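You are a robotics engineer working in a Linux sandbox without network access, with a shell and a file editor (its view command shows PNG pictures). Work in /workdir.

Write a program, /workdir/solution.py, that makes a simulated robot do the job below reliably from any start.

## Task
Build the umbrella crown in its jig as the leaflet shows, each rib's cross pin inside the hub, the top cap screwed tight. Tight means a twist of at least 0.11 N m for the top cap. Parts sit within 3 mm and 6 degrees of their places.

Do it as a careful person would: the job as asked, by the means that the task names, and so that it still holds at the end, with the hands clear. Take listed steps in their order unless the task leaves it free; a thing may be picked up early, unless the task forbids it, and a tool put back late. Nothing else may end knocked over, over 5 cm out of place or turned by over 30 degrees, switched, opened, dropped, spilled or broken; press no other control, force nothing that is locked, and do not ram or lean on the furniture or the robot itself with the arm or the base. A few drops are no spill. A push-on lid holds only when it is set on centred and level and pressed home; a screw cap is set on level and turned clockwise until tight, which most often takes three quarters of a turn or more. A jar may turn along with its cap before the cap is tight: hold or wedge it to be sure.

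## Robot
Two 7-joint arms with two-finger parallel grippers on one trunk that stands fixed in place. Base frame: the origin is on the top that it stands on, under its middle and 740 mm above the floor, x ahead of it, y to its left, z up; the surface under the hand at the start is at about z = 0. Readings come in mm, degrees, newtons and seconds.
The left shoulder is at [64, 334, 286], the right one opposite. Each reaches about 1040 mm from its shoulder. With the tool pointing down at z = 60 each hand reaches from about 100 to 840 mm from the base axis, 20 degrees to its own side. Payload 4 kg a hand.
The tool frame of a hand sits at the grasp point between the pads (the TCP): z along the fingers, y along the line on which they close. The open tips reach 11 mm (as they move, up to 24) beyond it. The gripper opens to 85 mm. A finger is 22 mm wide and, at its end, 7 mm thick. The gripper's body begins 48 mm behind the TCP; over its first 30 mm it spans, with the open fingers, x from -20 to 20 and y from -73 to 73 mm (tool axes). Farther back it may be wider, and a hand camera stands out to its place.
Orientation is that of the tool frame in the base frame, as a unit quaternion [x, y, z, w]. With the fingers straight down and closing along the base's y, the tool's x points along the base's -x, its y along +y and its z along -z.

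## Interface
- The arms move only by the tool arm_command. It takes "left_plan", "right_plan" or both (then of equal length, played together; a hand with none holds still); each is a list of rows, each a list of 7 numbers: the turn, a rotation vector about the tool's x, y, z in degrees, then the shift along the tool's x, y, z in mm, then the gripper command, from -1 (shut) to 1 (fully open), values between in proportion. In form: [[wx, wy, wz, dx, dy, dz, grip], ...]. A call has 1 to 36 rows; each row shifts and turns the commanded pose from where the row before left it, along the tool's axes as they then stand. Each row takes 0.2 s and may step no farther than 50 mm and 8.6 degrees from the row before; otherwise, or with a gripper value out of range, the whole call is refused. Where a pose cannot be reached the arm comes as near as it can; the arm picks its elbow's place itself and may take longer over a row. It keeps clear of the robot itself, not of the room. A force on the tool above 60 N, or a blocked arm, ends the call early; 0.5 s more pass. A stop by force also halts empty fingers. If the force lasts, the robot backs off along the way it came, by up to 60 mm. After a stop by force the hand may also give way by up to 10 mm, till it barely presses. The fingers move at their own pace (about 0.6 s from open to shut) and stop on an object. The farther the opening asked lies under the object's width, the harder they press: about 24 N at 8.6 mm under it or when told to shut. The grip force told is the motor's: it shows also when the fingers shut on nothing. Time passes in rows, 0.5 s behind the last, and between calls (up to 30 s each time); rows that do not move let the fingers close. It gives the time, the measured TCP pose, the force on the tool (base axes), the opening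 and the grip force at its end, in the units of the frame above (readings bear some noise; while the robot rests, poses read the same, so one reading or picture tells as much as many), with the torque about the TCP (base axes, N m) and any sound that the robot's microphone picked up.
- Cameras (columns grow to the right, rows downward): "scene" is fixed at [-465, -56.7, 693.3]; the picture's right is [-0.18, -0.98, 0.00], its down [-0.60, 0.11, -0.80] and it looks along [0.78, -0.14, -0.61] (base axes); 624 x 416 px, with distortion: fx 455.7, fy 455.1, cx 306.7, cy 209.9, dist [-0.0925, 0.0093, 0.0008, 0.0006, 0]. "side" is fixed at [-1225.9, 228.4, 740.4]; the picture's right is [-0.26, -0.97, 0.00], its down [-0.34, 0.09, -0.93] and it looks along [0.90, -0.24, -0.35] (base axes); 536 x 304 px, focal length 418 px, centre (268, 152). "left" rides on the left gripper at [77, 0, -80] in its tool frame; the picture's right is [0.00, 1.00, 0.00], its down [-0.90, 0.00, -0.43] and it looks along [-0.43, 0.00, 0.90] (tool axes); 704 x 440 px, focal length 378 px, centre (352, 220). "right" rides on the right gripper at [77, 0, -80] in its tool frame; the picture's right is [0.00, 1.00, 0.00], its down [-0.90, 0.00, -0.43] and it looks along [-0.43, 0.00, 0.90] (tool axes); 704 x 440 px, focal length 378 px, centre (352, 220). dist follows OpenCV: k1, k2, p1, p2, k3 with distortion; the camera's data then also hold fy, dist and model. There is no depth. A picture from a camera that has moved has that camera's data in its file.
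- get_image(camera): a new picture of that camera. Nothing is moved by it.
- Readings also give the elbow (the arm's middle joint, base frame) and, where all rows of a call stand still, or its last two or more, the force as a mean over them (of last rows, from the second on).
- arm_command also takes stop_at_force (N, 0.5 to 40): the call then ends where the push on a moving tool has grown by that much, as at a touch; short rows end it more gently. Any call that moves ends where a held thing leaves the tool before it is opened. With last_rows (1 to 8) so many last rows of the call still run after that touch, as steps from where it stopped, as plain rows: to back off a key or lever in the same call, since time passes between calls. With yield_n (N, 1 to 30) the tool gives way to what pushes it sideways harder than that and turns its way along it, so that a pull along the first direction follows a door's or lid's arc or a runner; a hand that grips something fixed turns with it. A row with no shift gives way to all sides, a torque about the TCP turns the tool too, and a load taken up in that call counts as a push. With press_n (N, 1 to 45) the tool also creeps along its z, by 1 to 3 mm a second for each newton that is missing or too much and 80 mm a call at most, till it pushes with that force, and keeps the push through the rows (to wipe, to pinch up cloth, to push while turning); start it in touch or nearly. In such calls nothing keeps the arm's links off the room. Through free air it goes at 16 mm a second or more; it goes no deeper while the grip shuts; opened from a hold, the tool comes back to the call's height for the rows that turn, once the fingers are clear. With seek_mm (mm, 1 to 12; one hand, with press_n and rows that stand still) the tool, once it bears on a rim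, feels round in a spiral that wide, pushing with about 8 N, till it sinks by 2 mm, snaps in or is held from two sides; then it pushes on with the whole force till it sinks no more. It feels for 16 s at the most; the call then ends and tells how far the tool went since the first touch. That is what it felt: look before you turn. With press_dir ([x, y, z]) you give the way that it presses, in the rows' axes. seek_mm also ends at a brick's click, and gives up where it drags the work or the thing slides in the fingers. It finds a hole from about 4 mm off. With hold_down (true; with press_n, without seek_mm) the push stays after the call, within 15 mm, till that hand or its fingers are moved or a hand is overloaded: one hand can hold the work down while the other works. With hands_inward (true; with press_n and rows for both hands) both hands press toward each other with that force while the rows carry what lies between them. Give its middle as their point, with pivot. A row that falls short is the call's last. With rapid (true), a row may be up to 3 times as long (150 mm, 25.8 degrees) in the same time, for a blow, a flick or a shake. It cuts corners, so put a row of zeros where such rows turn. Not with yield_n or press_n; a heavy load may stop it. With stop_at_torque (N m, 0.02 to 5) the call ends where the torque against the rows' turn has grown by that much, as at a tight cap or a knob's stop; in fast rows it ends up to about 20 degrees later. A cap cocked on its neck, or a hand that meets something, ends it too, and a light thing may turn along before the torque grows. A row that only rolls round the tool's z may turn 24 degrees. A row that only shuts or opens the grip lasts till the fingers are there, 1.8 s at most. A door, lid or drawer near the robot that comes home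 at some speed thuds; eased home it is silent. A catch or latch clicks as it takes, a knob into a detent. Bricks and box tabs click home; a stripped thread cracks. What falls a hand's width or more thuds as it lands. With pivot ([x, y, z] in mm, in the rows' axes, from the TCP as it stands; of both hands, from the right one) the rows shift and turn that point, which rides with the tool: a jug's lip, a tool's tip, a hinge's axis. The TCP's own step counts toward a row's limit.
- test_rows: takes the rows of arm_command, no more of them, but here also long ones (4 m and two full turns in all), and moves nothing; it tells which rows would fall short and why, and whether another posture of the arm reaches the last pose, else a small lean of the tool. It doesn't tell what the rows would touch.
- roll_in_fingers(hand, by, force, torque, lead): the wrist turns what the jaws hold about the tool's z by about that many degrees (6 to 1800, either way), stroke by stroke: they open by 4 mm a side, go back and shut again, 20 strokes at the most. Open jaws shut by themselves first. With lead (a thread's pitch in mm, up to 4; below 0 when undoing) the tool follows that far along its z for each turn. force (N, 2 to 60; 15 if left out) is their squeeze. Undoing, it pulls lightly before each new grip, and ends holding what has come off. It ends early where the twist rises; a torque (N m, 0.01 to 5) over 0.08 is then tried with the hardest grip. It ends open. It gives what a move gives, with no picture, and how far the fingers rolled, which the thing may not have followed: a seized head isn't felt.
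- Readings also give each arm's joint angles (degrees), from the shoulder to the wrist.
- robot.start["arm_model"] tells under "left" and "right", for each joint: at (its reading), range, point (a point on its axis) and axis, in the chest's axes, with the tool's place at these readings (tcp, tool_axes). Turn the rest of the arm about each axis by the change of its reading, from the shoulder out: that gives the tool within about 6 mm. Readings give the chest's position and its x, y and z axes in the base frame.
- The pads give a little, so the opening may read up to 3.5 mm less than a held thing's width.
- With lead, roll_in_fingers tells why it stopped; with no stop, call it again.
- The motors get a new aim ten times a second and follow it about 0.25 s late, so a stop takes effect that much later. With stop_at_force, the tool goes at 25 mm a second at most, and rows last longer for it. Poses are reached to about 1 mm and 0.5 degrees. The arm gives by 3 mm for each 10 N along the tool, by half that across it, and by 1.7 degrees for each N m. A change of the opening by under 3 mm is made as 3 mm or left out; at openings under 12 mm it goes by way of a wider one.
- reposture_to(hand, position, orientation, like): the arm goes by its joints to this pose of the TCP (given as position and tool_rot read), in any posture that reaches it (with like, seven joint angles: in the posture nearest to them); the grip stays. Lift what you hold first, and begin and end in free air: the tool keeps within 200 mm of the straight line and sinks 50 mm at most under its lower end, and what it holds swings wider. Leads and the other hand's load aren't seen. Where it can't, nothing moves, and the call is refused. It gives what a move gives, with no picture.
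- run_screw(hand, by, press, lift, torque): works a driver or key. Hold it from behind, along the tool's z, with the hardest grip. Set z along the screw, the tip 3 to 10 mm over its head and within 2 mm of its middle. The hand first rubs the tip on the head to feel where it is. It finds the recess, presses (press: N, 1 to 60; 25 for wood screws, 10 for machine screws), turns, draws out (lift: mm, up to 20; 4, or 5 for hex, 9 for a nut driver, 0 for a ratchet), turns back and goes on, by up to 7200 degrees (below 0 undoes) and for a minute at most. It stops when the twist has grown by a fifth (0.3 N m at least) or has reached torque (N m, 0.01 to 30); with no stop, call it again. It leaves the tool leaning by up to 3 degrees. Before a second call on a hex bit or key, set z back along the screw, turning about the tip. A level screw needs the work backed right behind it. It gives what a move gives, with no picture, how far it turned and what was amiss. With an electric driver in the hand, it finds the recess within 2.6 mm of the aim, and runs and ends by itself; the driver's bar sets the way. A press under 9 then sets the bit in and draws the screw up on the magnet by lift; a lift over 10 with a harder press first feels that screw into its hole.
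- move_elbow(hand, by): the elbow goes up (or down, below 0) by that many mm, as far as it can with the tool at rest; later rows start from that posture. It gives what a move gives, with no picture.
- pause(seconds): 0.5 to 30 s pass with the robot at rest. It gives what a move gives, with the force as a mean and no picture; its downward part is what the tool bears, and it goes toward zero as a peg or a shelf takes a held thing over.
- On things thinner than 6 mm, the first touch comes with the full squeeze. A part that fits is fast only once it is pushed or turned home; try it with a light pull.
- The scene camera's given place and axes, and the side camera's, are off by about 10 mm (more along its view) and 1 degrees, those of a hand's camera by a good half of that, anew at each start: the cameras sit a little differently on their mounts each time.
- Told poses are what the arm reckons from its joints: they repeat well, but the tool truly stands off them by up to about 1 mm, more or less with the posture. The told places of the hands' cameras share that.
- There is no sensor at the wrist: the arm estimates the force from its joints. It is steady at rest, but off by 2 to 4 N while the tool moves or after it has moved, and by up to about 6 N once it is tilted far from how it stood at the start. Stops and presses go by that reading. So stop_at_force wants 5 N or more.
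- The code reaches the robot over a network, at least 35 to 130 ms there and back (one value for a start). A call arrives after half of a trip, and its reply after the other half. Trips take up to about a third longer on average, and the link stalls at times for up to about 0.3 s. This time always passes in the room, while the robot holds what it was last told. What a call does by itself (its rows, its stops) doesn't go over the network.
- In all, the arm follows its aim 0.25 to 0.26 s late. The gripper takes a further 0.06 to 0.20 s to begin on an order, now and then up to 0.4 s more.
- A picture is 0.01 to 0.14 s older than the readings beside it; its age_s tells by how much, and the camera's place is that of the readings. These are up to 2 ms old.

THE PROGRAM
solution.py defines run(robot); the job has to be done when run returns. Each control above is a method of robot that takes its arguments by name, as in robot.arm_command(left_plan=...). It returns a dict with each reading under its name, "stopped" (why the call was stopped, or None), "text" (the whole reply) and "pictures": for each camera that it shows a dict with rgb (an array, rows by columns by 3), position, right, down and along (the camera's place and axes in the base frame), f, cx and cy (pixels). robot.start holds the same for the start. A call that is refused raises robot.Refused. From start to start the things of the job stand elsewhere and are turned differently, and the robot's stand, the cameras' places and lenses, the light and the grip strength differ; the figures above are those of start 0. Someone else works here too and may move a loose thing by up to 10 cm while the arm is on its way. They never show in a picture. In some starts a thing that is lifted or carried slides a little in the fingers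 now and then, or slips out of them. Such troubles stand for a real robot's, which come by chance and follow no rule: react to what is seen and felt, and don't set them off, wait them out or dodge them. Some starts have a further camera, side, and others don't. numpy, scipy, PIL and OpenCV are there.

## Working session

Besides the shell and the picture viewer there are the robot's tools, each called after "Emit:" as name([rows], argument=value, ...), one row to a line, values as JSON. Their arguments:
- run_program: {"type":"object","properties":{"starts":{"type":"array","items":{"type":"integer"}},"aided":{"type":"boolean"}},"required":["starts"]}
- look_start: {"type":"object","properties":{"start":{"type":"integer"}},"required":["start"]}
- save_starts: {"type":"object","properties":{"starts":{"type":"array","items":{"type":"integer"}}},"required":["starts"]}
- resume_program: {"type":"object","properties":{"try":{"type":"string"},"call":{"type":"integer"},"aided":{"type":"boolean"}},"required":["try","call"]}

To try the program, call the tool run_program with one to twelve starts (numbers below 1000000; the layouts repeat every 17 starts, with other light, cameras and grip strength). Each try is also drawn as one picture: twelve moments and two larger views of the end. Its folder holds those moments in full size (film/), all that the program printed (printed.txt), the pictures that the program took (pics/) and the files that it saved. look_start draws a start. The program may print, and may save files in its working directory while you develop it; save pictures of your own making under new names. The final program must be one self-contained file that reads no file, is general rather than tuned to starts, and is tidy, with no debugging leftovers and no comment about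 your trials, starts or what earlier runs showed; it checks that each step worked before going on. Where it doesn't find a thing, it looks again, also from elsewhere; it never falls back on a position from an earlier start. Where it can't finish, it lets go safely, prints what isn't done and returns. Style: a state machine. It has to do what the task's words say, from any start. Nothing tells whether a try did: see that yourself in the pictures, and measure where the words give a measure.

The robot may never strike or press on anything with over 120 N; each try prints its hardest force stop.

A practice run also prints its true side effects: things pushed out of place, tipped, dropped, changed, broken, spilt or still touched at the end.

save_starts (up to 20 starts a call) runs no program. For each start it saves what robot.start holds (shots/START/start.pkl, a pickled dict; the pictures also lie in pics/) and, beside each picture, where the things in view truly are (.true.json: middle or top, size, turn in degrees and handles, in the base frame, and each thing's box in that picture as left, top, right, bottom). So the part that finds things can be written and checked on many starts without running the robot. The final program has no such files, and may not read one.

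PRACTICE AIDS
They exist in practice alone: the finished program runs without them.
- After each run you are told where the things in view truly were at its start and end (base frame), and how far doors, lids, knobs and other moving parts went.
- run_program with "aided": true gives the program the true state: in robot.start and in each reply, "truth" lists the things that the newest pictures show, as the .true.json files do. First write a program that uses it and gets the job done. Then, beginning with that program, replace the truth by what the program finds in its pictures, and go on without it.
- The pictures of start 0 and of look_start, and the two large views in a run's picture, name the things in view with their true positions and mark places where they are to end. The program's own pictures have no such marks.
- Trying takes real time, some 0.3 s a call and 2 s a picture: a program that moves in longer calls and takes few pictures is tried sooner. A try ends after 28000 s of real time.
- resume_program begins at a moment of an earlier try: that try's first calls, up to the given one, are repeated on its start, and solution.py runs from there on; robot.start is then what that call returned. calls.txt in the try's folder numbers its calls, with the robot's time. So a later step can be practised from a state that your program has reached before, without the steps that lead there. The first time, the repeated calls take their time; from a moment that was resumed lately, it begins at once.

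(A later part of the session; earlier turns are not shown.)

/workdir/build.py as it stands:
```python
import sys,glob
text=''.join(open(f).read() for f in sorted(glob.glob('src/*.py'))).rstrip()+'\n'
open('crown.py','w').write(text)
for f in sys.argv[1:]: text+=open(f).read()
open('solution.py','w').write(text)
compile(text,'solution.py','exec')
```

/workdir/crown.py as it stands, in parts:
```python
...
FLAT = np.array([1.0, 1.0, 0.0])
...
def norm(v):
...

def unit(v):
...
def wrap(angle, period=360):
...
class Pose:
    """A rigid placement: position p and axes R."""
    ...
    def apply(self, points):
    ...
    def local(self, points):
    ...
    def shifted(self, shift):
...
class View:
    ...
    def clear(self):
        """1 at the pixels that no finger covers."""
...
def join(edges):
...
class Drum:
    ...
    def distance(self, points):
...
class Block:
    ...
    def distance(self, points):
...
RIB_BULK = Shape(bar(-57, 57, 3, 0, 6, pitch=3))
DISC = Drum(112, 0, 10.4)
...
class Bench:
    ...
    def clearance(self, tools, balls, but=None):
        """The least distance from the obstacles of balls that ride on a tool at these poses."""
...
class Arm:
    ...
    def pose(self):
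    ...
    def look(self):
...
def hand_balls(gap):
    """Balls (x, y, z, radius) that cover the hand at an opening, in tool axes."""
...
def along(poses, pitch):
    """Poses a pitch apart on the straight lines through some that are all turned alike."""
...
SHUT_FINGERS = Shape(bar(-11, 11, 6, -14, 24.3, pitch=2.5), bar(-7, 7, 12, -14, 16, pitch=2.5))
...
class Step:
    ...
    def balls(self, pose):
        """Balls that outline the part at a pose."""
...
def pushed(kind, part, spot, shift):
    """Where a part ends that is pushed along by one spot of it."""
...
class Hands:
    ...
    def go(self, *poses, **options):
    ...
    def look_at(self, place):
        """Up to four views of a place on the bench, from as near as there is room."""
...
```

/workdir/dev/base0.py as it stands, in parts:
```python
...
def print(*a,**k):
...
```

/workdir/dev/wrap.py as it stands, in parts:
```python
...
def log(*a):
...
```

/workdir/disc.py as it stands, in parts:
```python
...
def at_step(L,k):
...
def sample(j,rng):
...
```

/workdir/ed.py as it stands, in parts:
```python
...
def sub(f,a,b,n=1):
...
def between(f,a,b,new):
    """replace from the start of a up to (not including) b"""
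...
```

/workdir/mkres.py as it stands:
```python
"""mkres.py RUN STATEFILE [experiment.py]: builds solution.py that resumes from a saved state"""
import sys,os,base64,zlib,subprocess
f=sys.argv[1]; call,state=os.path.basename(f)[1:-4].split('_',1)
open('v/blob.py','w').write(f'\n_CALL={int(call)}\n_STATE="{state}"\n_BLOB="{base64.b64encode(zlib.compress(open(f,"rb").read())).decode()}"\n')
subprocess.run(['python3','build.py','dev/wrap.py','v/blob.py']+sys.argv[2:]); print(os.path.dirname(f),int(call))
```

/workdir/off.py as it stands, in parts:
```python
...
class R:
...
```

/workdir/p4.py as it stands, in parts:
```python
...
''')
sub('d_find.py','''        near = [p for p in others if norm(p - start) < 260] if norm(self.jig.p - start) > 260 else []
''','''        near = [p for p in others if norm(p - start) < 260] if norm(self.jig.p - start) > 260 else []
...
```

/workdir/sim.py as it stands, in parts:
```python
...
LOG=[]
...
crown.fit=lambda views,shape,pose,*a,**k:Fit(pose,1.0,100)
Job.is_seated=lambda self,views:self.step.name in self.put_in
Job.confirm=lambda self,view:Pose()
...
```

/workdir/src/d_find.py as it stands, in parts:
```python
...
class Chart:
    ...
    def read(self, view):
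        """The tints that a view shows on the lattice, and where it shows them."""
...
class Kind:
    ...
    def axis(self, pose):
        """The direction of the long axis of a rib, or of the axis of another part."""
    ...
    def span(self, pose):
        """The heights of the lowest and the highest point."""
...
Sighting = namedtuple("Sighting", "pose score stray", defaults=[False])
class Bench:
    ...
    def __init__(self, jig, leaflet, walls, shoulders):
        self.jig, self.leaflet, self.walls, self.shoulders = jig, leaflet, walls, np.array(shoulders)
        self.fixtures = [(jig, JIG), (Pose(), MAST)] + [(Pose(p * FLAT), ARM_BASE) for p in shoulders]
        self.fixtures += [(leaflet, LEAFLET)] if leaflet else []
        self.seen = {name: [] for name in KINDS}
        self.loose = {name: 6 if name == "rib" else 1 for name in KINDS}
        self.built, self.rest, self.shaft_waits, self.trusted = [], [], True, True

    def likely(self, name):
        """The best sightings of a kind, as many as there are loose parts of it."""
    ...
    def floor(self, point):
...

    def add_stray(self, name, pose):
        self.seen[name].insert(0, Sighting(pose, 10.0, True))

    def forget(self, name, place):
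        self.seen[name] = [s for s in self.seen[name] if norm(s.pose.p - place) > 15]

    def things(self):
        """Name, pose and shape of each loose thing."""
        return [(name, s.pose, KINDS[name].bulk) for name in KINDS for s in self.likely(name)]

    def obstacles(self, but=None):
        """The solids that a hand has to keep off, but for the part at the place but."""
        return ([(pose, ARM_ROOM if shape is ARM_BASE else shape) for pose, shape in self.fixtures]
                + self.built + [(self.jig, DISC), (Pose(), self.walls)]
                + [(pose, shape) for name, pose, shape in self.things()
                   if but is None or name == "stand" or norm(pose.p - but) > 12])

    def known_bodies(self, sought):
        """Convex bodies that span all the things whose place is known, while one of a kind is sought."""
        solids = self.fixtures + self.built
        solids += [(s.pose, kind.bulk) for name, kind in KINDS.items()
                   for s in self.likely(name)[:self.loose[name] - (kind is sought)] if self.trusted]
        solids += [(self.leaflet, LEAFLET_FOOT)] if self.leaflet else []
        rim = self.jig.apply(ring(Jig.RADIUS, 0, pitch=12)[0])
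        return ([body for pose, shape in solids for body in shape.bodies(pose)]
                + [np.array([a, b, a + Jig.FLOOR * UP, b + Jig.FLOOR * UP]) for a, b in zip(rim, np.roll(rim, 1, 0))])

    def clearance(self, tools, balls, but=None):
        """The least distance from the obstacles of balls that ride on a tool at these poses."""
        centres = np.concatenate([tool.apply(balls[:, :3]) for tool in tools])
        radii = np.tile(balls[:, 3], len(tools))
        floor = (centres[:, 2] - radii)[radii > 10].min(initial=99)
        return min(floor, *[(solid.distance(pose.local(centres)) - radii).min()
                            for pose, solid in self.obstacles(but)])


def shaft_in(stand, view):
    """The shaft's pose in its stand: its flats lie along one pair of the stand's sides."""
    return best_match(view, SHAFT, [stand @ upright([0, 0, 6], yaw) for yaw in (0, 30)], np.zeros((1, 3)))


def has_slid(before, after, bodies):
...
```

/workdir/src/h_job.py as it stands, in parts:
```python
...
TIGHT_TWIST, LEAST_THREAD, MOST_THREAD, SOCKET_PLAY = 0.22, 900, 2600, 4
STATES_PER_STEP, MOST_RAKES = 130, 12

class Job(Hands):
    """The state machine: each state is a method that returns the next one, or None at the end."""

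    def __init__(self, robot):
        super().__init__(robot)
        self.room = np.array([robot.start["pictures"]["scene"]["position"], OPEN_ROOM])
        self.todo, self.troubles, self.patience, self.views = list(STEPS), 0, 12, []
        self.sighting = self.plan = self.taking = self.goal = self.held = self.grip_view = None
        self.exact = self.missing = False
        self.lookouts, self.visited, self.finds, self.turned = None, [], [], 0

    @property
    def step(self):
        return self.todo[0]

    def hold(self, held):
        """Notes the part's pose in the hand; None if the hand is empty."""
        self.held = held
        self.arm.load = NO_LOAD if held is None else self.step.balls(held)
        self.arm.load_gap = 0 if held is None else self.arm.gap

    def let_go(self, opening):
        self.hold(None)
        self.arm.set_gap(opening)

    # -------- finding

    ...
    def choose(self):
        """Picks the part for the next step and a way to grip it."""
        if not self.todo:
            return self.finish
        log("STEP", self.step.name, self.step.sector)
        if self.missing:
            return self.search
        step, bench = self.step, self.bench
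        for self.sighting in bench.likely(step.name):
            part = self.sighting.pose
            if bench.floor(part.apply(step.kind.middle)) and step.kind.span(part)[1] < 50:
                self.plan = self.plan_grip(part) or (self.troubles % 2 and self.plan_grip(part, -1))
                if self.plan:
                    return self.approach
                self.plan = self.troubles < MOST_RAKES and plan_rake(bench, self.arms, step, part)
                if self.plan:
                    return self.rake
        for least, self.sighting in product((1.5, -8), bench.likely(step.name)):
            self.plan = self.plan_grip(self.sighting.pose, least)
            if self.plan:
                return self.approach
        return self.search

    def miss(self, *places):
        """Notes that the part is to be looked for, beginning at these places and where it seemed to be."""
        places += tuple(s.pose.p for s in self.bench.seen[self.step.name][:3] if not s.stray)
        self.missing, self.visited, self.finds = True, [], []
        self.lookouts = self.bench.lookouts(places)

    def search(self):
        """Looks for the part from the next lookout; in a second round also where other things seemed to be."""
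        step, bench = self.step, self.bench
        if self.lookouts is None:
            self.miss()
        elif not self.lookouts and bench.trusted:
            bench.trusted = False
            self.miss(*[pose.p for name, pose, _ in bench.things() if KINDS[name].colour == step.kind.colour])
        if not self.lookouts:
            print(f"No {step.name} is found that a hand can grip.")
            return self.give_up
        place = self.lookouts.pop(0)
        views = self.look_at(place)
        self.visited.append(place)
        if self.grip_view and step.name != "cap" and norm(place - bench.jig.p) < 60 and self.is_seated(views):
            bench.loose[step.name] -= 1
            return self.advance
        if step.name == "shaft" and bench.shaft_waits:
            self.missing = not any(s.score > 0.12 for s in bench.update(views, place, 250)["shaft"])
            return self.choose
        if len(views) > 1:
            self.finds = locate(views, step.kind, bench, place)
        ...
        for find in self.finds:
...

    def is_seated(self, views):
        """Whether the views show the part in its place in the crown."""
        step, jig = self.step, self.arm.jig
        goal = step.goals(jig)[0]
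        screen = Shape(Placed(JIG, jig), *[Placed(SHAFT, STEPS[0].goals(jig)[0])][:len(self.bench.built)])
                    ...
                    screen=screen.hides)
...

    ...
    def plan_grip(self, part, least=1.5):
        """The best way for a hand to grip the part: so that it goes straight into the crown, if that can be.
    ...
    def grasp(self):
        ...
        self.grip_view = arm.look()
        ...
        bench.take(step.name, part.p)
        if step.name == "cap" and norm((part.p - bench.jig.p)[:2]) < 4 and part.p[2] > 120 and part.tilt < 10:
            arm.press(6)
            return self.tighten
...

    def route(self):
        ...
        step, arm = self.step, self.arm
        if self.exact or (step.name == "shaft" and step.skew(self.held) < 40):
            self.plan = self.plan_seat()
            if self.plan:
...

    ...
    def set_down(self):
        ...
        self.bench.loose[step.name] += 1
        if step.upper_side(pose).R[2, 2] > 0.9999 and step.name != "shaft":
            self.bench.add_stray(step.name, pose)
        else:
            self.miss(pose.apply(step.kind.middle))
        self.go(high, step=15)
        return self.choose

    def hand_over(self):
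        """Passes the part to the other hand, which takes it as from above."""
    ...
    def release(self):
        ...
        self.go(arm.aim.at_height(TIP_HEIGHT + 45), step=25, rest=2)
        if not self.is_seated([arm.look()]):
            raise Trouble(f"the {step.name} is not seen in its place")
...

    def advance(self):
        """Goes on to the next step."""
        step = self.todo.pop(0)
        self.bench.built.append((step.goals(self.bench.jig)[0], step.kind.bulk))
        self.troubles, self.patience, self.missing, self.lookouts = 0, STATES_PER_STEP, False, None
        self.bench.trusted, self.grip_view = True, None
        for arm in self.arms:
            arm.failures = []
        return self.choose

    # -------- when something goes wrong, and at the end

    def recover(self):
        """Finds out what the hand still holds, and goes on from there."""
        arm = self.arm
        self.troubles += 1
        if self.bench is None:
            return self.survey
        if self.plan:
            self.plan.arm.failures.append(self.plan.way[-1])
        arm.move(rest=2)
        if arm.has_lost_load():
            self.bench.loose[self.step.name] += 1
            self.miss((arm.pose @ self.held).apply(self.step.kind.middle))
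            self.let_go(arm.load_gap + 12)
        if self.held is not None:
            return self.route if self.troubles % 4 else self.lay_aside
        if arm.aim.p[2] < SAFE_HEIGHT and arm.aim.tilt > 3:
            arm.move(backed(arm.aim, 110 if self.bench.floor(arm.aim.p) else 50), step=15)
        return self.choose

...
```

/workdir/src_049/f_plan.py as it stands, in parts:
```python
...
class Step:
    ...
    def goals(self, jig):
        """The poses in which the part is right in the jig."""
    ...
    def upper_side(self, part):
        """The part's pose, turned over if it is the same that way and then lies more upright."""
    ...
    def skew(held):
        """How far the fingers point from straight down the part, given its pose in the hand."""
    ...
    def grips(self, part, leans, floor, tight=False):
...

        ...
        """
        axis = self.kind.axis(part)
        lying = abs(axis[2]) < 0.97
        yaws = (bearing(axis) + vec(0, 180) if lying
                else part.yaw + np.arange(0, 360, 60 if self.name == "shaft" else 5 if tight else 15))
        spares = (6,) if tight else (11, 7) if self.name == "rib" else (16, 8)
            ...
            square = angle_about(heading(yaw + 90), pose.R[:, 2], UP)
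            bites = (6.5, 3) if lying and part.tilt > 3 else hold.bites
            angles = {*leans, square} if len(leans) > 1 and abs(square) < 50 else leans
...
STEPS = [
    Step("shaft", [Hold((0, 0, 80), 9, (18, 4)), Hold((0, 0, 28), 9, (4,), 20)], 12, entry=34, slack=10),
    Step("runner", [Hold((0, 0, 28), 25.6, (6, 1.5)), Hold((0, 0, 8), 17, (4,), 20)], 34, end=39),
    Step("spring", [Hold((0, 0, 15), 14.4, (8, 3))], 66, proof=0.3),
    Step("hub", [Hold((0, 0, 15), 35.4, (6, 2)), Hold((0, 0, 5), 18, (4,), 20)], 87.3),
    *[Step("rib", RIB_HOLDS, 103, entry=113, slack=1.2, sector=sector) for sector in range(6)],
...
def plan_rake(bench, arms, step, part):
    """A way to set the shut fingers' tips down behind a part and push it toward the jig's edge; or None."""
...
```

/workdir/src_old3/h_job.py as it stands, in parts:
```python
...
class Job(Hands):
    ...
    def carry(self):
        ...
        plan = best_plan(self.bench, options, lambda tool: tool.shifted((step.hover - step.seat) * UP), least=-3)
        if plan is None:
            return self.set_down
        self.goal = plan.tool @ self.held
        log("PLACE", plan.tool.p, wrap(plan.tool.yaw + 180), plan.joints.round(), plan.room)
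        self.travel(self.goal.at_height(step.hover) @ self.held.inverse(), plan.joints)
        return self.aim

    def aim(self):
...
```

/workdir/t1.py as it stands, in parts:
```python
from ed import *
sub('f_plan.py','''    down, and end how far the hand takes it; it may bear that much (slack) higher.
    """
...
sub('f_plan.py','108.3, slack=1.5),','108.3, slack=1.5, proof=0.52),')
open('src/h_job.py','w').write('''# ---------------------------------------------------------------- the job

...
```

```bash
cd /workdir && for r in 030 044 045 049; do python3 slips.py $r; done 2>&1 | cut -c1-150; cat disc.py; cat disc2.py; cat t5.py; ls runs | cut -c1-3 | uniq | tr '\n' ' '; df -h /workdir | tail -1
```

```text
030_start358 rib 0 carry r 216 z 158 -> r 220 z 11.9 tilt 0 moved 10
030_start358 rib 0 carry r 214 z 160 -> r 208 z 11.9 tilt 0 moved 10
030_start359 rib 2 carry r 228 z 161 -> r 229 z 11.9 tilt 0 moved 8
030_start361 rib 3 carry r 246 z 160 -> r 248 z 11.9 tilt 0 moved 10
030_start361 washer 0 set_down r 368 z 161 -> r 375 z 0.0 tilt 0 moved 8
030_start362 rib 0 seat r 59 z 162 -> r 136 z 3.2 tilt 90 moved 79
030_start362 rib 0 seat r 36 z 163 -> r 136 z 11.0 tilt 90 moved 112
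030_start365 hub 0 carry r 165 z 170 -> r 147 z 7.4 tilt 56 moved 20
030_start365 plate 0 carry r 437 z 160 -> r 438 z 0.0 tilt 0 moved 1
030_start370 rib 2 seat r 45 z 161 -> r 60 z 11.9 tilt 0 moved 38
030_start370 rib 4 carry r 299 z 157 -> r 296 z 11.9 tilt 0 moved 10
 12 runs

 0 runs

045_start394 rib 1 carry r 243 z 157 -> r 253 z 11.9 tilt 0 moved 10
045_start394 rib 4 carry r 268 z 160 -> r 280 z 15.2 tilt 90 moved 12
 2 runs

049_start398 rib 5 carry r 250 z 161 -> r 251 z 11.9 tilt 0 moved 9
049_start404 washer 0 seat r 1 z 160 -> r 92 z 15.3 tilt 23 moved 92
049_start405 rib 0 carry r 252 z 160 -> r 245 z 15.2 tilt 90 moved 12
 12 runs
"""how many parts dropped on the disc can be got at: disc.py STEPINDEX,.. N"""
from sim import *
def at_step(L,k):
    j=setup(L)
    for s in STEPS[:k]:
        j.bench.loose[s.name]-=1; j.bench.seen[s.name]=j.bench.likely(s.name); j.advance()
    j.bench.shaft_waits=k==0
    for a in j.arms: a.jig=j.bench.jig
    return j
def sample(j,rng):
    kind=j.step.kind
    while True:
        p=j.bench.jig.p+100*np.sqrt(rng.uniform())*heading(rng.uniform(0,360))
        if kind.name=='rib': R=turn([90*(rng.uniform()<0.4),0,0])
        elif kind.name=='shaft': R=turn([0,90,0])@turn_z(30)
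        else:
            lie={'runner':0.6,'spring':0.8,'hub':0.4,'plate':0.0,'washer':0.0,'cap':0.1}[kind.name]
            R=turn([0,80,0]) if rng.uniform()<lie else turn([180*(rng.uniform()<0.35),0,0])
        R=turn_z(rng.uniform(0,360))@R
        pose=kind.at_rest(Pose(p-R@kind.middle,R),12)
        pts=pose.apply(kind.bulk.points)
        if JIG.distance(j.bench.jig.local(pts)).min()>0.3: return pose
if __name__=='__main__':
    for k in map(int,sys.argv[1].split(',')):
        rng=np.random.default_rng(k); out=[]; t=time.time()
        for i in range(int(sys.argv[2])):
            j=at_step((13,5,14,0,11)[i%5],k); j.bench.shaft_waits=False; pose=sample(j,rng); j.bench.add_stray(j.step.name,pose)
            r=norm((pose.apply(j.step.kind.middle)-j.bench.jig.p)[:2])
            plan=j.plan_grip(pose) ; tag='+'
            if not plan: plan=j.plan_grip(pose,-3); tag='t' if plan else '-'
            out.append((round(r),tag))
        print(k,STEPS[k].name,sum(t!='-' for _,t in out),'/',len(out),round(time.time()-t),'s',' '.join(f'{r}{t}' for r,t in sorted(out)),flush=True)
from disc import *
def drag(kind,pose,plan):
    d=plan.way[2].p-plan.way[1].p; n=int(norm(d)); step=d/n
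    for i in range(n+1):
        t=plan.way[1].shifted(step*i); pts=pose.apply(kind.shape.points); room=SHUT_FINGERS.distance(t.local(pts))
        if room.min()<0:
            q=pts[room.argmin()]*FLAT
            pose=pushed(kind,pose,q,step) if kind.length else pose.shifted(unit(unit(step)+0.5*unit((pose.apply(kind.middle)-q)*FLAT)))
    return pose
for k in map(int,sys.argv[1].split(',')):
    rng=np.random.default_rng(k); out=[]; t=time.time()
    for i in range(int(sys.argv[2])):
        j=at_step((13,5,14,0,11)[i%5],k); j.bench.shaft_waits=False; pose=sample(j,rng); tag=''
        r=norm((pose.apply(j.step.kind.middle)-j.bench.jig.p)[:2])
        for n in range(6):
            j.bench.seen[j.step.name]=[s for s in j.bench.seen[j.step.name] if not s.stray]; j.bench.add_stray(j.step.name,pose)
            if j.plan_grip(pose): tag+='+'; break
            plan=plan_rake(j.bench,j.arms,j.step,pose)
            if plan and n<5: tag+='p'; plan.arm.failures.append(plan.way[-1]); pose=drag(j.step.kind,pose,plan); continue
            tag+='t' if j.plan_grip(pose,-3) else '-'; break
        out.append((round(r),tag)); print(k,out[-1],round(time.time()-t),file=sys.stderr,flush=True)
    print(k,STEPS[k].name,sum(t[-1]!='-' for _,t in out),'/',len(out),round(time.time()-t),'s',' '.join(f'{r}{t}' for r,t in sorted(out)),flush=True)
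from off import *
names={id(v):k for k,v in vars(crown).items() if isinstance(v,(Shape,Drum))}
def worst(bench,tools,balls):
    obs=bench.obstacles()
    c=np.concatenate([t.apply(balls[:,:3]) for t in tools]); r=np.tile(balls[:,3],len(tools))
    ds=[(s.distance(p.local(c))-r) for p,s in obs]
    k=int(np.argmin([d.min() for d in ds])); i=ds[k].argmin()
    return round(ds[k].min(),1),names.get(id(obs[k][1]),'walls'),obs[k][0].p[:2].round(),balls[i%len(balls)].round(),c[i].round(),f"{i//len(balls)}/{len(tools)}"
def explain(bench,arm,goal,joints):
    balls=np.vstack([hand_balls(round(arm.gap)),arm.load])
    print('from',arm.joints.round(),arm.aim.p,'to',joints.round(),goal.p)
    climb=lambda pose,z:[pose] + [arm.raised(pose, level) for level in sorted({SAFE_HEIGHT, z}) if level > pose.p[2] + 1]
    for z in (160,235,310,385,460):
        up,down=climb(arm.aim,z),climb(goal,z)
        a,b=arm.inverse(up[-1],arm.joints),arm.inverse(down[-1],joints)
        if a is None or b is None: print(z,'ik',a,b); continue
        swing=np.linspace(a,b,40)
        aloft=[p for p in along(up,20)+along(down,20) if p.p[2]>158]
        print(z,b.round(),worst(bench,[arm.forward(q)[0] for q in swing],balls),'aloft',worst(bench,aloft,balls)[:2],round(min(map(arm.elbow_room,swing))))
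def setq(arm,q):
    pose=arm.forward(np.array(q,float))[0]; arm.aim=pose
    arm.reply=dict(arm.reply); arm.reply[arm.hand+'_joint angles']=q; arm.reply[arm.hand+'_position']=pose.p
    arm.reply[arm.hand+'_tool_rot']=Rotation.from_matrix(pose.R).as_quat()
if __name__=='__main__':
    j=job_of('runs/027_start354/s0275_set_down.pkl'); setq(j.arm,[67,57,-15,72,-37,18,-114]); explain(j.bench,j.arm,j.plan.way[0],j.plan.joints)
    setq(j.arm,[61,35,0,59,0,86,0]); explain(j.bench,j.arm,j.plan.way[0],j.plan.joints)
    j=job_of('runs/026_start1/s0082_set_down.pkl'); setq(j.arm,[62,25,-1,75,1,80,0]); explain(j.bench,j.arm,j.plan.way[0],j.plan.joints)
    j=job_of('runs/027_start353/s0117_search.pkl'); setq(j.arm,[36,7,-4,100,0,73,0]); j.arm.reply['left_finger_gap']=85
    def tr(goal,joints=None,detour=True): explain(j.bench,j.arm,goal,joints)
    j.travel=tr; j.arm.look=lambda:None; j.look_at(j.lookouts[0])
003 004 006 007 008 009 010 011 012 013 014 015 016 017 018 019 020 021 022 023 024 025 026 027 028 029 030 031 032 033 034 035 036 037 038 039 040 041 042 043 045 046 047 048 049 /dev/vda        252G  9.3G   72G  12% /
```

```bash
cd /workdir && export OMP_NUM_THREADS=1 OPENBLAS_NUM_THREADS=1; (timeout 400 python3 disc2.py 11 15 2>/tmp/e1 >/tmp/o1 &) ; timeout 400 python3 disc2.py 12 15 2>/tmp/e2 >/tmp/o2; sleep 20; cat /tmp/o1 /tmp/o2; tail -3 /tmp/e1 /tmp/e2
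```

```text
11 washer 6 / 15 201 s 36- 38- 44- 50- 51- 56- 61pt 68- 68p+ 77- 77p+ 84- 85+ 89+ 90+
12 cap 5 / 15 324 s 43- 48- 50- 64p- 65- 66- 67- 68- 69- 82p+ 85- 87t 89+ 95+ 97+
tail: option used in invalid context -- 3
```

```bash
cd /workdir && cat ed.py && cat > /tmp/e.py <<'E'
import sys; sys.path.insert(0,'/workdir')
from ed import *
# bench
sub('d_find.py','self.built, self.rest, self.shaft_waits, self.trusted = [], [], True, True','self.built, self.rest, self.shaft_waits, self.trusted = {}, [], True, True')
sub('d_find.py','''    def add_stray(self, name, pose):
        self.seen[name].insert(0, Sighting(pose, 10.0, True))
''','''    def add_stray(self, name, pose):
        self.forget(name, pose.p)
        self.seen[name].insert(0, Sighting(pose, 10.0, True))

    def doubt(self, name, place):
        self.seen[name] = [s._replace(score=s.score / (2 if norm(s.pose.p - place) < 15 else 1))
                           for s in self.seen[name]]
        self.seen[name].sort(key=lambda s: -s.score)
''')
sub('d_find.py','''    def things(self):
''','''    def unbuild(self, step):
        """Counts a step's part as loose again; returns its pose in the crown."""
        self.loose[step.name] += 1
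        return self.built.pop(step)[0]

    def in_crown(self, *names):
        """The finished steps of these kinds, the latest first."""
        return [step for step in reversed(self.built) if step.name in names]

    def things(self):
''')
sub('d_find.py','''                + self.built + [(self.jig, DISC), (Pose(), self.walls)]''','''                + [*self.built.values(), (self.jig, DISC), (Pose(), self.walls)]''')
sub('d_find.py','solids = self.fixtures + self.built\n','solids = [*self.fixtures, *self.built.values()]\n')
# grips
sub('f_plan.py','''        lying = abs(axis[2]) < 0.97
''','''        lying = abs(axis[2]) < 0.97
        askew = part.tilt > 3 if lying else abs(axis[2]) < 0.999 and not self.kind.length
''')
sub('f_plan.py','bites = (6.5, 3) if lying and part.tilt > 3 else hold.bites','bites = (6.5, 3) if askew else hold.bites')
# job
sub('h_job.py','STATES_PER_STEP, MOST_RAKES = 130, 12','STATES_PER_STEP, MOST_RAKES, MOST_RETREATS = 130, 12, 6')
sub('h_job.py','''    """The state machine: each state is a method that returns the next one, or None at the end."""
''','''    """The state machine: each state is a method that returns the next one, or None at the end.

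    Errands are steps whose parts have to be brought out of the jig before the building goes on.
    """
''')
sub('h_job.py','''        self.todo, self.troubles, self.patience, self.views = list(STEPS), 0, 12, []
''','''        self.errands, self.retreats, self.troubles, self.patience, self.views = [], 0, 0, 12, []
''')
sub('h_job.py','''    @property
    def step(self):
        return self.todo[0]
''','''    @property
    def todo(self):
        return [step for step in STEPS if not self.bench or step not in self.bench.built]

    @property
    def step(self):
        return (self.errands or self.todo)[0]
''')
between('h_job.py','''        step, bench = self.step, self.bench
        for self.sighting in bench.likely(step.name):''','''    def miss(self''','''        step, bench = self.step, self.bench
        if step in bench.built:
            bench.add_stray(step.name, bench.unbuild(step))
        in_jig = [s for s in bench.likely(step.name) if s.stray and bench.floor(s.pose.apply(step.kind.middle))]
        if in_jig:
            self.sighting = max(in_jig, key=lambda s: s.pose.p[2])
            return self.rescue
        if self.errands:
            return self.advance
        for least, self.sighting in product((1.5, -8), bench.likely(step.name)):
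            self.plan = self.plan_grip(self.sighting.pose, least)
            if self.plan:
                return self.approach
        return self.search

    def rescue(self):
        """Picks a way to get at a part in the jig: a grip, raking, or taking out the rib above it first."""
        step, bench, part = self.step, self.bench, self.sighting.pose
        low, ribs = step.kind.span(part)[1] < 50, bench.in_crown("rib")
        if low and ribs:
            self.errands = self.errands or [step]
        self.plan = self.plan_grip(part) or (self.troubles % 2 and self.plan_grip(part, -1))
        if self.plan:
            return self.approach
        self.plan = low and self.troubles < MOST_RAKES and plan_rake(bench, self.arms, step, part)
        if self.plan:
            return self.rake
        if low and ribs and self.retreats < MOST_RETREATS:
            above = min(ribs, key=lambda rib: norm(bench.built[rib][0].p - part.apply(step.kind.middle)))
            self.errands = [*bench.in_crown("washer", "plate"), above, step]
            self.retreats += 1
            log("RETREAT", [(s.name, s.sector) for s in self.errands])
            return self.begin
        self.plan = self.plan_grip(part, -8)
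        return self.approach if self.plan else self.search

''')
sub('h_job.py','''        if self.grip_view and step.name != "cap" and norm(place - bench.jig.p) < 60 and self.is_seated(views):
''','''        carried = self.grip_view and not self.errands and step.name != "cap"
        if carried and norm(place - bench.jig.p) < 60 and self.is_seated(step, views):
''')
sub('h_job.py','''    def is_seated(self, views):
        """Whether the views show the part in its place in the crown."""
        step, jig = self.step, self.arm.jig
''','''    def is_seated(self, step, views):
        """Whether the views show a step's part in its place in the crown."""
        jig = self.arm.jig
''')
sub('h_job.py','if not self.is_seated([arm.look()]):','if not self.is_seated(step, [arm.look()]):')
sub('h_job.py','''        if step.name == "cap" and norm((part.p - bench.jig.p)[:2]) < 4 and part.p[2] > 120 and part.tilt < 10:
''','''        on_tip = norm((part.p - bench.jig.p)[:2]) < 4 and part.p[2] > 120 and part.tilt < 10
        if step.name == "cap" and on_tip and not self.errands:
''')
sub('h_job.py','''        if self.exact or (step.name == "shaft" and step.skew(self.held) < 40):
''','''        if (self.exact and not self.errands) or (step.name == "shaft" and step.skew(self.held) < 40):
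''')
sub('h_job.py','''        if step.upper_side(pose).R[2, 2] > 0.9999 and step.name != "shaft":
''','''        if self.errands or (step.upper_side(pose).R[2, 2] > 0.9999 and step.name != "shaft"):
''')
sub('h_job.py','''        self.go(high, step=15)
        return self.choose

    def hand_over''','''        self.go(high, step=15)
        return self.advance if self.errands else self.choose

    def hand_over''')
between('h_job.py','''    def advance(self):''','''    # -------- when something goes wrong''','''    def advance(self):
        """Ticks off an errand or a step."""
        if self.errands:
            self.errands.pop(0)
            return self.begin if self.errands else self.inspect
        step = self.step
        self.bench.built[step] = step.goals(self.bench.jig)[0], step.kind.bulk
        return self.begin

    def inspect(self):
        """Looks whether the work under the crown has knocked a rib out, and clears the way for it if so."""
        bench = self.bench
        self.begin()
        views = self.look_at(bench.jig.p)
        for rib in bench.in_crown("rib"):
            if not self.is_seated(rib, views):
                bench.unbuild(rib)
                self.errands = bench.in_crown("washer", "plate")
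        return self.choose

    def begin(self):
        """Starts afresh on the next part."""
        self.troubles, self.patience, self.missing, self.lookouts = 0, STATES_PER_STEP, False, None
        self.bench.trusted, self.sighting, self.grip_view = True, None, None
        for arm in self.arms:
            arm.failures = []
        return self.choose

''')
sub('h_job.py','''            self.plan.arm.failures.append(self.plan.way[-1])
''','''            self.plan.arm.failures.append(self.plan.way[-1])
        if self.sighting:
            self.bench.doubt(self.step.name, self.sighting.pose.p)
''')
E
python3 /tmp/e.py
python3 - <<'E'
import re
s=open('/workdir/dev/wrap.py').read()
s=s.replace("    return j\ndef _loop","""    if isinstance(j.bench.built, list): j.bench.built = dict(zip(STEPS, j.bench.built)); j.errands = []; j.retreats = 0
    return j
def _loop""")
open('/workdir/dev/wrap.py','w').write(s)
s=open('/workdir/off.py').read()
s=s.rstrip()
assert s.endswith('return j')
s=s[:-len('return j')]+"if j.bench is not None and isinstance(j.bench.built, list): j.bench.built = dict(zip(STEPS, j.bench.built)); j.errands = []; j.retreats = 0\n    return j\n"
open('/workdir/off.py','w').write(s)
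E
python3 build.py dev/wrap.py; sed -n 60,200p sim.py
```

```text
import sys
def sub(f,a,b,n=1):
    f='src/'+f; s=open(f).read()
    assert s.count(a)>=1,('missing',f,a[:70])
    assert n==0 or s.count(a)==n,('count',s.count(a),f,a[:70])
    open(f,'w').write(s.replace(a,b))
def between(f,a,b,new):
    """replace from the start of a up to (not including) b"""
    f='src/'+f; s=open(f).read()
    assert s.count(a)==1,('count',s.count(a),f,a[:70])
    i=s.index(a); j=s.index(b,i+len(a)) if b else len(s)
    open(f,'w').write(s[:i]+new+s[j:])
    j.bench.fixtures[1]=(Pose(),MAST)
    for n,full in FULL.items():
        t=[x for x in TRUTH[layout] if x['name']==full][0]
        if not j.bench.likely(n) or norm(j.bench.likely(n)[0].pose.p[:2]-t['centre'][:2])>10: j.bench.seen[n]=[Sighting(upright([*t['centre'][:2],0],t['yaw']),1)]
    ribs=[x for x in TRUTH[layout] if x['name']=='umbrella rib']
    if len(ribs)==6: j.bench.seen['rib']=[Sighting(upright([*(vec(*x['centre'])+0.5*heading(x['yaw']))[:2],12],x['yaw']),1) for x in ribs]
    for arm in j.arms:
        arm.job=j
        q=vec(arm.base_angle(arm.home),-2,0,22,0,113,0) if arm.parked else arm.posture([arm.aim])
        put(arm,q,None if arm.parked else arm.aim)
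    return j
def drive(j,only=None):
    LOG.clear(); state=j.choose; n=0; notes=[]
    while state:
        j.patience-=1; n+=1
        if only and (not j.todo or j.step is not only): break
        if state.__name__=='approach': j.true=j.sighting.pose
        if state.__name__ in('set_down','hand_over','lay_aside'): notes.append(j.step.name+':'+state.__name__)
        try:
            if state.__name__=='give_up' or j.troubles>5: notes.append('GIVEUP '+j.step.name); break
            if state.__name__=='finish': break
            state=state() if j.patience else None
        except Trouble as t:
            notes.append(f'{j.step.name}:{state.__name__}:{t}'); state=j.recover
    return notes+[f'{sum(a[0]=="WAY" for a in LOG)} ways']
if __name__=='__main__':
    import builtins
    for layout in map(int,sys.argv[1].split(',')):
        t=time.time(); j=setup(layout); notes=drive(j); print(layout,len(j.todo),round(time.time()-t),notes,flush=True)
```

```bash
cd /workdir && sed -i 's/^Job.is_seated=lambda self,views:self.step.name in self.put_in/Job.is_seated=lambda self,step,views:step in self.bench.built or step.name in self.put_in/' sim.py && sed -i 's/j.bench.likely(s.name); j.advance()/j.bench.likely(s.name); j.advance()()/' disc.py && cat > disc4.py <<'E'
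"""dry run of the rescue of parts dropped on the disc: disc4.py STEPINDEX,.. N"""
from disc import *
def drag(kind,pose,plan):
    d=plan.way[2].p-plan.way[1].p; n=int(norm(d)); step=d/n
    for i in range(n+1):
        t=plan.way[1].shifted(step*i); pts=pose.apply(kind.shape.points); room=SHUT_FINGERS.distance(t.local(pts))
        if room.min()<0:
            q=pts[room.argmin()]*FLAT
            pose=pushed(kind,pose,q,step) if kind.length else pose.shifted(unit(unit(step)+0.5*unit((pose.apply(kind.middle)-q)*FLAT)))
    return pose
for k in map(int,sys.argv[1].split(',')):
    rng=np.random.default_rng(k)
    for i in range(int(sys.argv[2])):
        L=(13,5,14,0,11)[i%5]; j=at_step(L,k); j.bench.shaft_waits=False; pose=sample(j,rng); t=time.time()
        if len(sys.argv)>3 and str(i) not in sys.argv[3].split(','): continue
        name=j.step.name; j.bench.seen[name]=j.bench.likely(name)[1:]; j.bench.add_stray(name,pose); j.true=pose
        r=norm((pose.apply(j.step.kind.middle)-j.bench.jig.p)[:2]); notes=[]; state=j.choose; LOG.clear()
        while state and STEPS[k] not in j.bench.built:
            j.patience-=1; n=state.__name__
            if n=='approach': j.true=j.sighting.pose
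            if n=='rake': j.true=drag(j.step.kind,j.sighting.pose,j.plan)
            if n in('set_down','hand_over','lay_aside','rake','inspect','release','tighten'): notes.append(j.step.name[:2]+':'+n[:4])
            if n=='grasp': notes.append(f'{j.step.name[:2]}:g{j.bench.clearance(along(j.plan.way,12),hand_balls(j.plan.opening),j.sighting.pose.p):.0f}')
            if n=='give_up' or j.troubles>8 or time.time()-t>400: notes.append('GIVEUP'); break
            try: state=state() if j.patience else None
            except Trouble as e: notes.append(f'{n}:{e}'); state=j.recover
        print(k,name,i,'L',L,'r',round(r),'OK' if STEPS[k] in j.bench.built else 'FAIL',j.retreats,round(time.time()-t),'s',' '.join(notes),flush=True)
E
export OMP_NUM_THREADS=1 OPENBLAS_NUM_THREADS=1; (timeout 300 python3 disc4.py 11 6 >/tmp/o1 2>&1 &) ; timeout 300 python3 disc4.py 12 6 >/tmp/o2 2>&1; cat /tmp/o1 /tmp/o2
```

```text
11 washer 0 L 13 r 36 OK 6 138 s pl:g5 pl:set_ ri:g21 ri:set_ ri:g21 ri:set_ ri:g21 ri:set_ ri:g21 ri:set_ ri:g21 ri:set_ ri:g21 ri:set_ wa:g-3 wa:set_ ri:insp ri:g29 ri:g29 ri:g23 ri:g10 ri:g12 ri:g16 pl:g9 wa:g30
11 washer 1 L 5 r 61 OK 0 49 s wa:rake wa:g1 wa:set_ wa:insp wa:g9
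11 washer 2 L 14 r 89 OK 0 13 s wa:g2 wa:set_ wa:insp wa:g20
12 cap 0 L 13 r 50 OK 6 228 s wa:g9 wa:set_ pl:g5 pl:set_ ri:g21 ri:set_ ri:g21 ri:set_ ri:g21 ri:set_ ri:g21 ri:set_ ri:g21 ri:set_ ri:g21 ri:set_ ca:g2 ca:hand ca:set_ ri:insp ri:g29 ri:g25 ri:g29 ri:g23 ri:g13 ri:g8 pl:g15 wa:g10 ca:g10 ca:tigh
```

```bash
cd /workdir && cat > /tmp/e.py <<'E'
import sys; sys.path.insert(0,'/workdir')
from ed import *
between('h_job.py','''    def rescue(self):''','''    def miss(self''','''    def rescue(self):
        """Picks a way to get at a part in the jig: a grip, raking, or taking out the ribs above it first."""
        step, bench, part = self.step, self.bench, self.sighting.pose
        low = step.kind.span(part)[1] < 50
        if low and bench.in_crown("rib"):
            self.errands = self.errands or [step]
        self.plan = self.plan_grip(part) or (self.troubles % 2 and self.plan_grip(part, -1))
        if self.plan:
            return self.approach
        self.plan = low and self.troubles < MOST_RAKES and plan_rake(bench, self.arms, step, part)
        if self.plan:
            return self.rake
        ribs = low and bench.in_crown("rib") and self.retreats < MOST_RETREATS and self.ribs_in_way(part)
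        if ribs:
            self.errands = [*bench.in_crown("washer", "plate"), *ribs, step]
            self.retreats += 1
            log("RETREAT", [(s.name, s.sector) for s in self.errands])
            return self.begin
        self.plan = self.plan_grip(part, -8)
        return self.approach if self.plan else self.search

    def ribs_in_way(self, part):
        """The ribs in the crown without which a hand would get at a part under them."""
        bench, built, ribs = self.bench, self.bench.built, self.bench.in_crown("rib")
        bench.built = {step: built[step] for step in bench.in_crown("shaft", "runner", "spring", "hub")}
        plan = self.plan_grip(part) or plan_rake(bench, self.arms, self.step, part) or self.plan_grip(part, -4)
        bench.built = built
        return plan and [rib for rib in ribs if room_from([built[rib]], along(plan.way, 12), hand_balls(plan.opening)) < 3]

''')
between('d_find.py','''    def clearance(self, tools, balls, but=None):''','''def shaft_in''','''    def clearance(self, tools, balls, but=None):
        """The least distance from the obstacles of balls that ride on a tool at these poses."""
        return room_from(self.obstacles(but), tools, balls)


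def room_from(solids, tools, balls):
    """The least distance of balls that ride on a tool from some solids, and of the large ones from the bench."""
    centres = np.concatenate([tool.apply(balls[:, :3]) for tool in tools])
    radii = np.tile(balls[:, 3], len(tools))
    floor = (centres[:, 2] - radii)[radii > 10].min(initial=99)
    return min(floor, *[(solid.distance(pose.local(centres)) - radii).min() for pose, solid in solids])


''')
sub('h_job.py','MOST_RETREATS = 130, 12, 6','MOST_RETREATS = 130, 12, 4')
E
python3 /tmp/e.py; python3 build.py dev/wrap.py
export OMP_NUM_THREADS=1 OPENBLAS_NUM_THREADS=1; (timeout 420 python3 disc4.py 11 10 >/tmp/o1 2>&1 &) ; timeout 420 python3 disc4.py 12 10 >/tmp/o2 2>&1; cat /tmp/o1 /tmp/o2
```

```text
11 washer 0 L 13 r 36 OK 1 92 s pl:g5 pl:set_ ri:g21 ri:set_ ri:g21 ri:set_ ri:g21 ri:set_ wa:g-3 wa:set_ ri:insp ri:g10 ri:g16 ri:g19 pl:g6 wa:g30
11 washer 1 L 5 r 61 OK 0 44 s wa:rake wa:g1 wa:set_ wa:insp wa:g9
11 washer 2 L 14 r 89 OK 0 12 s wa:g2 wa:set_ wa:insp wa:g20
11 washer 3 L 0 r 77 OK 1 86 s pl:g5 pl:set_ ri:g21 ri:set_ wa:rake wa:g2 wa:set_ ri:insp ri:g29 pl:g9 wa:g9
11 washer 4 L 11 r 68 OK 1 106 s pl:g5 pl:set_ ri:g6 ri:set_ ri:g21 ri:set_ ri:g21 ri:set_ wa:g-0 wa:set_ ri:insp ri:g9 ri:g29 ri:g22 pl:g11 wa:g5 wa:set_ wa:g14
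12 cap 0 L 13 r 50 OK 1 167 s wa:g9 wa:set_ pl:g5 pl:set_ ri:g21 ri:set_ ri:g21 ri:set_ ri:g21 ri:set_ ca:g2 ca:hand ca:set_ ri:insp ri:g29 ri:g16 ri:g8 pl:g15 wa:g10 ca:g10 ca:tigh
12 cap 1 L 5 r 48 OK 1 160 s wa:g9 wa:set_ pl:g5 pl:set_ ri:g21 ri:set_ ri:g21 ri:set_ ca:g3 ca:set_ ri:insp ri:g29 ri:g16 pl:g23 wa:g16 ca:g16 ca:tigh
```

```bash
cd /workdir && cat > /tmp/e.py <<'E'
import sys; sys.path.insert(0,'/workdir')
from ed import *
between('d_find.py','''    def clearance(self, tools, balls, but=None):''','''def shaft_in''','''    def clearance(self, tools, balls, but=None):
        """The least distance from the obstacles of balls that ride on a tool at these poses."""
        centres = np.concatenate([tool.apply(balls[:, :3]) for tool in tools])
        radii = np.tile(balls[:, 3], len(tools))
        floor = (centres[:, 2] - radii)[radii > 10].min(initial=99)
        return min(floor, *[(solid.distance(pose.local(centres)) - radii).min()
                            for pose, solid in self.obstacles(but)])


''')
sub('h_job.py','''        return plan and [rib for rib in ribs if room_from([built[rib]], along(plan.way, 12), hand_balls(plan.opening)) < 3]
''','''        if plan is None:
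            return []
        balls = hand_balls(plan.opening)
        return [rib for rib in ribs
                if any((RIB_BULK.distance(built[rib][0].local(tool.apply(balls[:, :3]))) < balls[:, 3] + 3).any()
                       for tool in along(plan.way, 12))]
''')
E
python3 /tmp/e.py; python3 mkres.py runs/049_start404/s0377_choose.pkl
```

```text
runs/049_start404 377
```

Emit:
resume_program(try="049_start404", call=377)

```text
start 404: the program ran to its end; ended at 1402 s after 230 calls; force stops 0; side effects: none; picture: runs/050_start404/film.png
truly, at the start (base frame, mm): umbrella shaft middle [302.0, 254.0, 65.0], turned -112.0 degrees; black runner middle [407.0, 219.0, 16.0], turned -124.0 degrees; buffer spring middle [127.0, 420.0, 10.0], turned -116.0 degrees; slotted hub middle [283.0, 448.0, 10.0], turned -131.0 degrees; brass lock plate middle [175.0, 170.0, 5.0], turned -82.0 degrees; red washer middle [258.0, 342.0, 3.0], turned 120.0 degrees; umbrella rib middle [260.0, -67.0, 15.0], turned 10.0 degrees; umbrella rib middle [265.0, -97.0, 15.0], turned 8.0 degrees; umbrella rib middle [270.0, -126.0, 15.0], turned 9.0 degrees; umbrella rib middle [275.0, -156.0, 15.0], turned 11.0 degrees; umbrella rib middle [280.0, -186.0, 15.0], turned 9.0 degrees; umbrella rib middle [284.0, -215.0, 15.0], turned 8.0 degrees; top cap middle [408.0, 276.0, 9.0], turned -17.0 degrees; crown leaflet middle [577.0, 97.0, 133.0], turned -96.0 degrees; rib rest middle [269.0, -142.0, 6.0], turned -81.0 degrees; shaft stand middle [302.0, 254.0, 13.0], turned -112.0 degrees
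truly, at the end (base frame, mm): umbrella shaft middle [330.0, 105.0, 71.0], turned -93.0 degrees; black runner middle [330.0, 105.0, 50.0], turned -122.0 degrees; buffer spring middle [330.0, 105.0, 76.0], turned 175.0 degrees; slotted hub middle [330.0, 105.0, 98.0], turned -150.0 degrees; brass lock plate middle [329.0, 105.0, 113.0], turned -84.0 degrees; red washer middle [330.0, 105.0, 121.0], turned 71.0 degrees; umbrella rib middle [385.0, 136.0, 106.0], turned 30.0 degrees; umbrella rib middle [384.0, 73.0, 106.0], turned -30.0 degrees; umbrella rib middle [330.0, 168.0, 106.0], turned 90.0 degrees; umbrella rib middle [275.0, 137.0, 106.0], turned 150.0 degrees; umbrella rib middle [275.0, 74.0, 106.0], turned -150.0 degrees; umbrella rib middle [329.0, 42.0, 106.0], turned -90.0 degrees; top cap middle [330.0, 105.0, 132.0], turned -53.0 degrees; shaft stand middle [302.0, 254.0, 13.0], turned -112.0 degrees; crown leaflet middle [577.0, 97.0, 133.0], turned -96.0 degrees; rib rest middle [269.0, -142.0, 6.0], turned -81.0 degrees
truly, parts that move: white tip turns from 0 (shut) to 90 (open) degrees: -5 at the start, -5 to -5 on the way, -5 at the end
The crown is built.
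```

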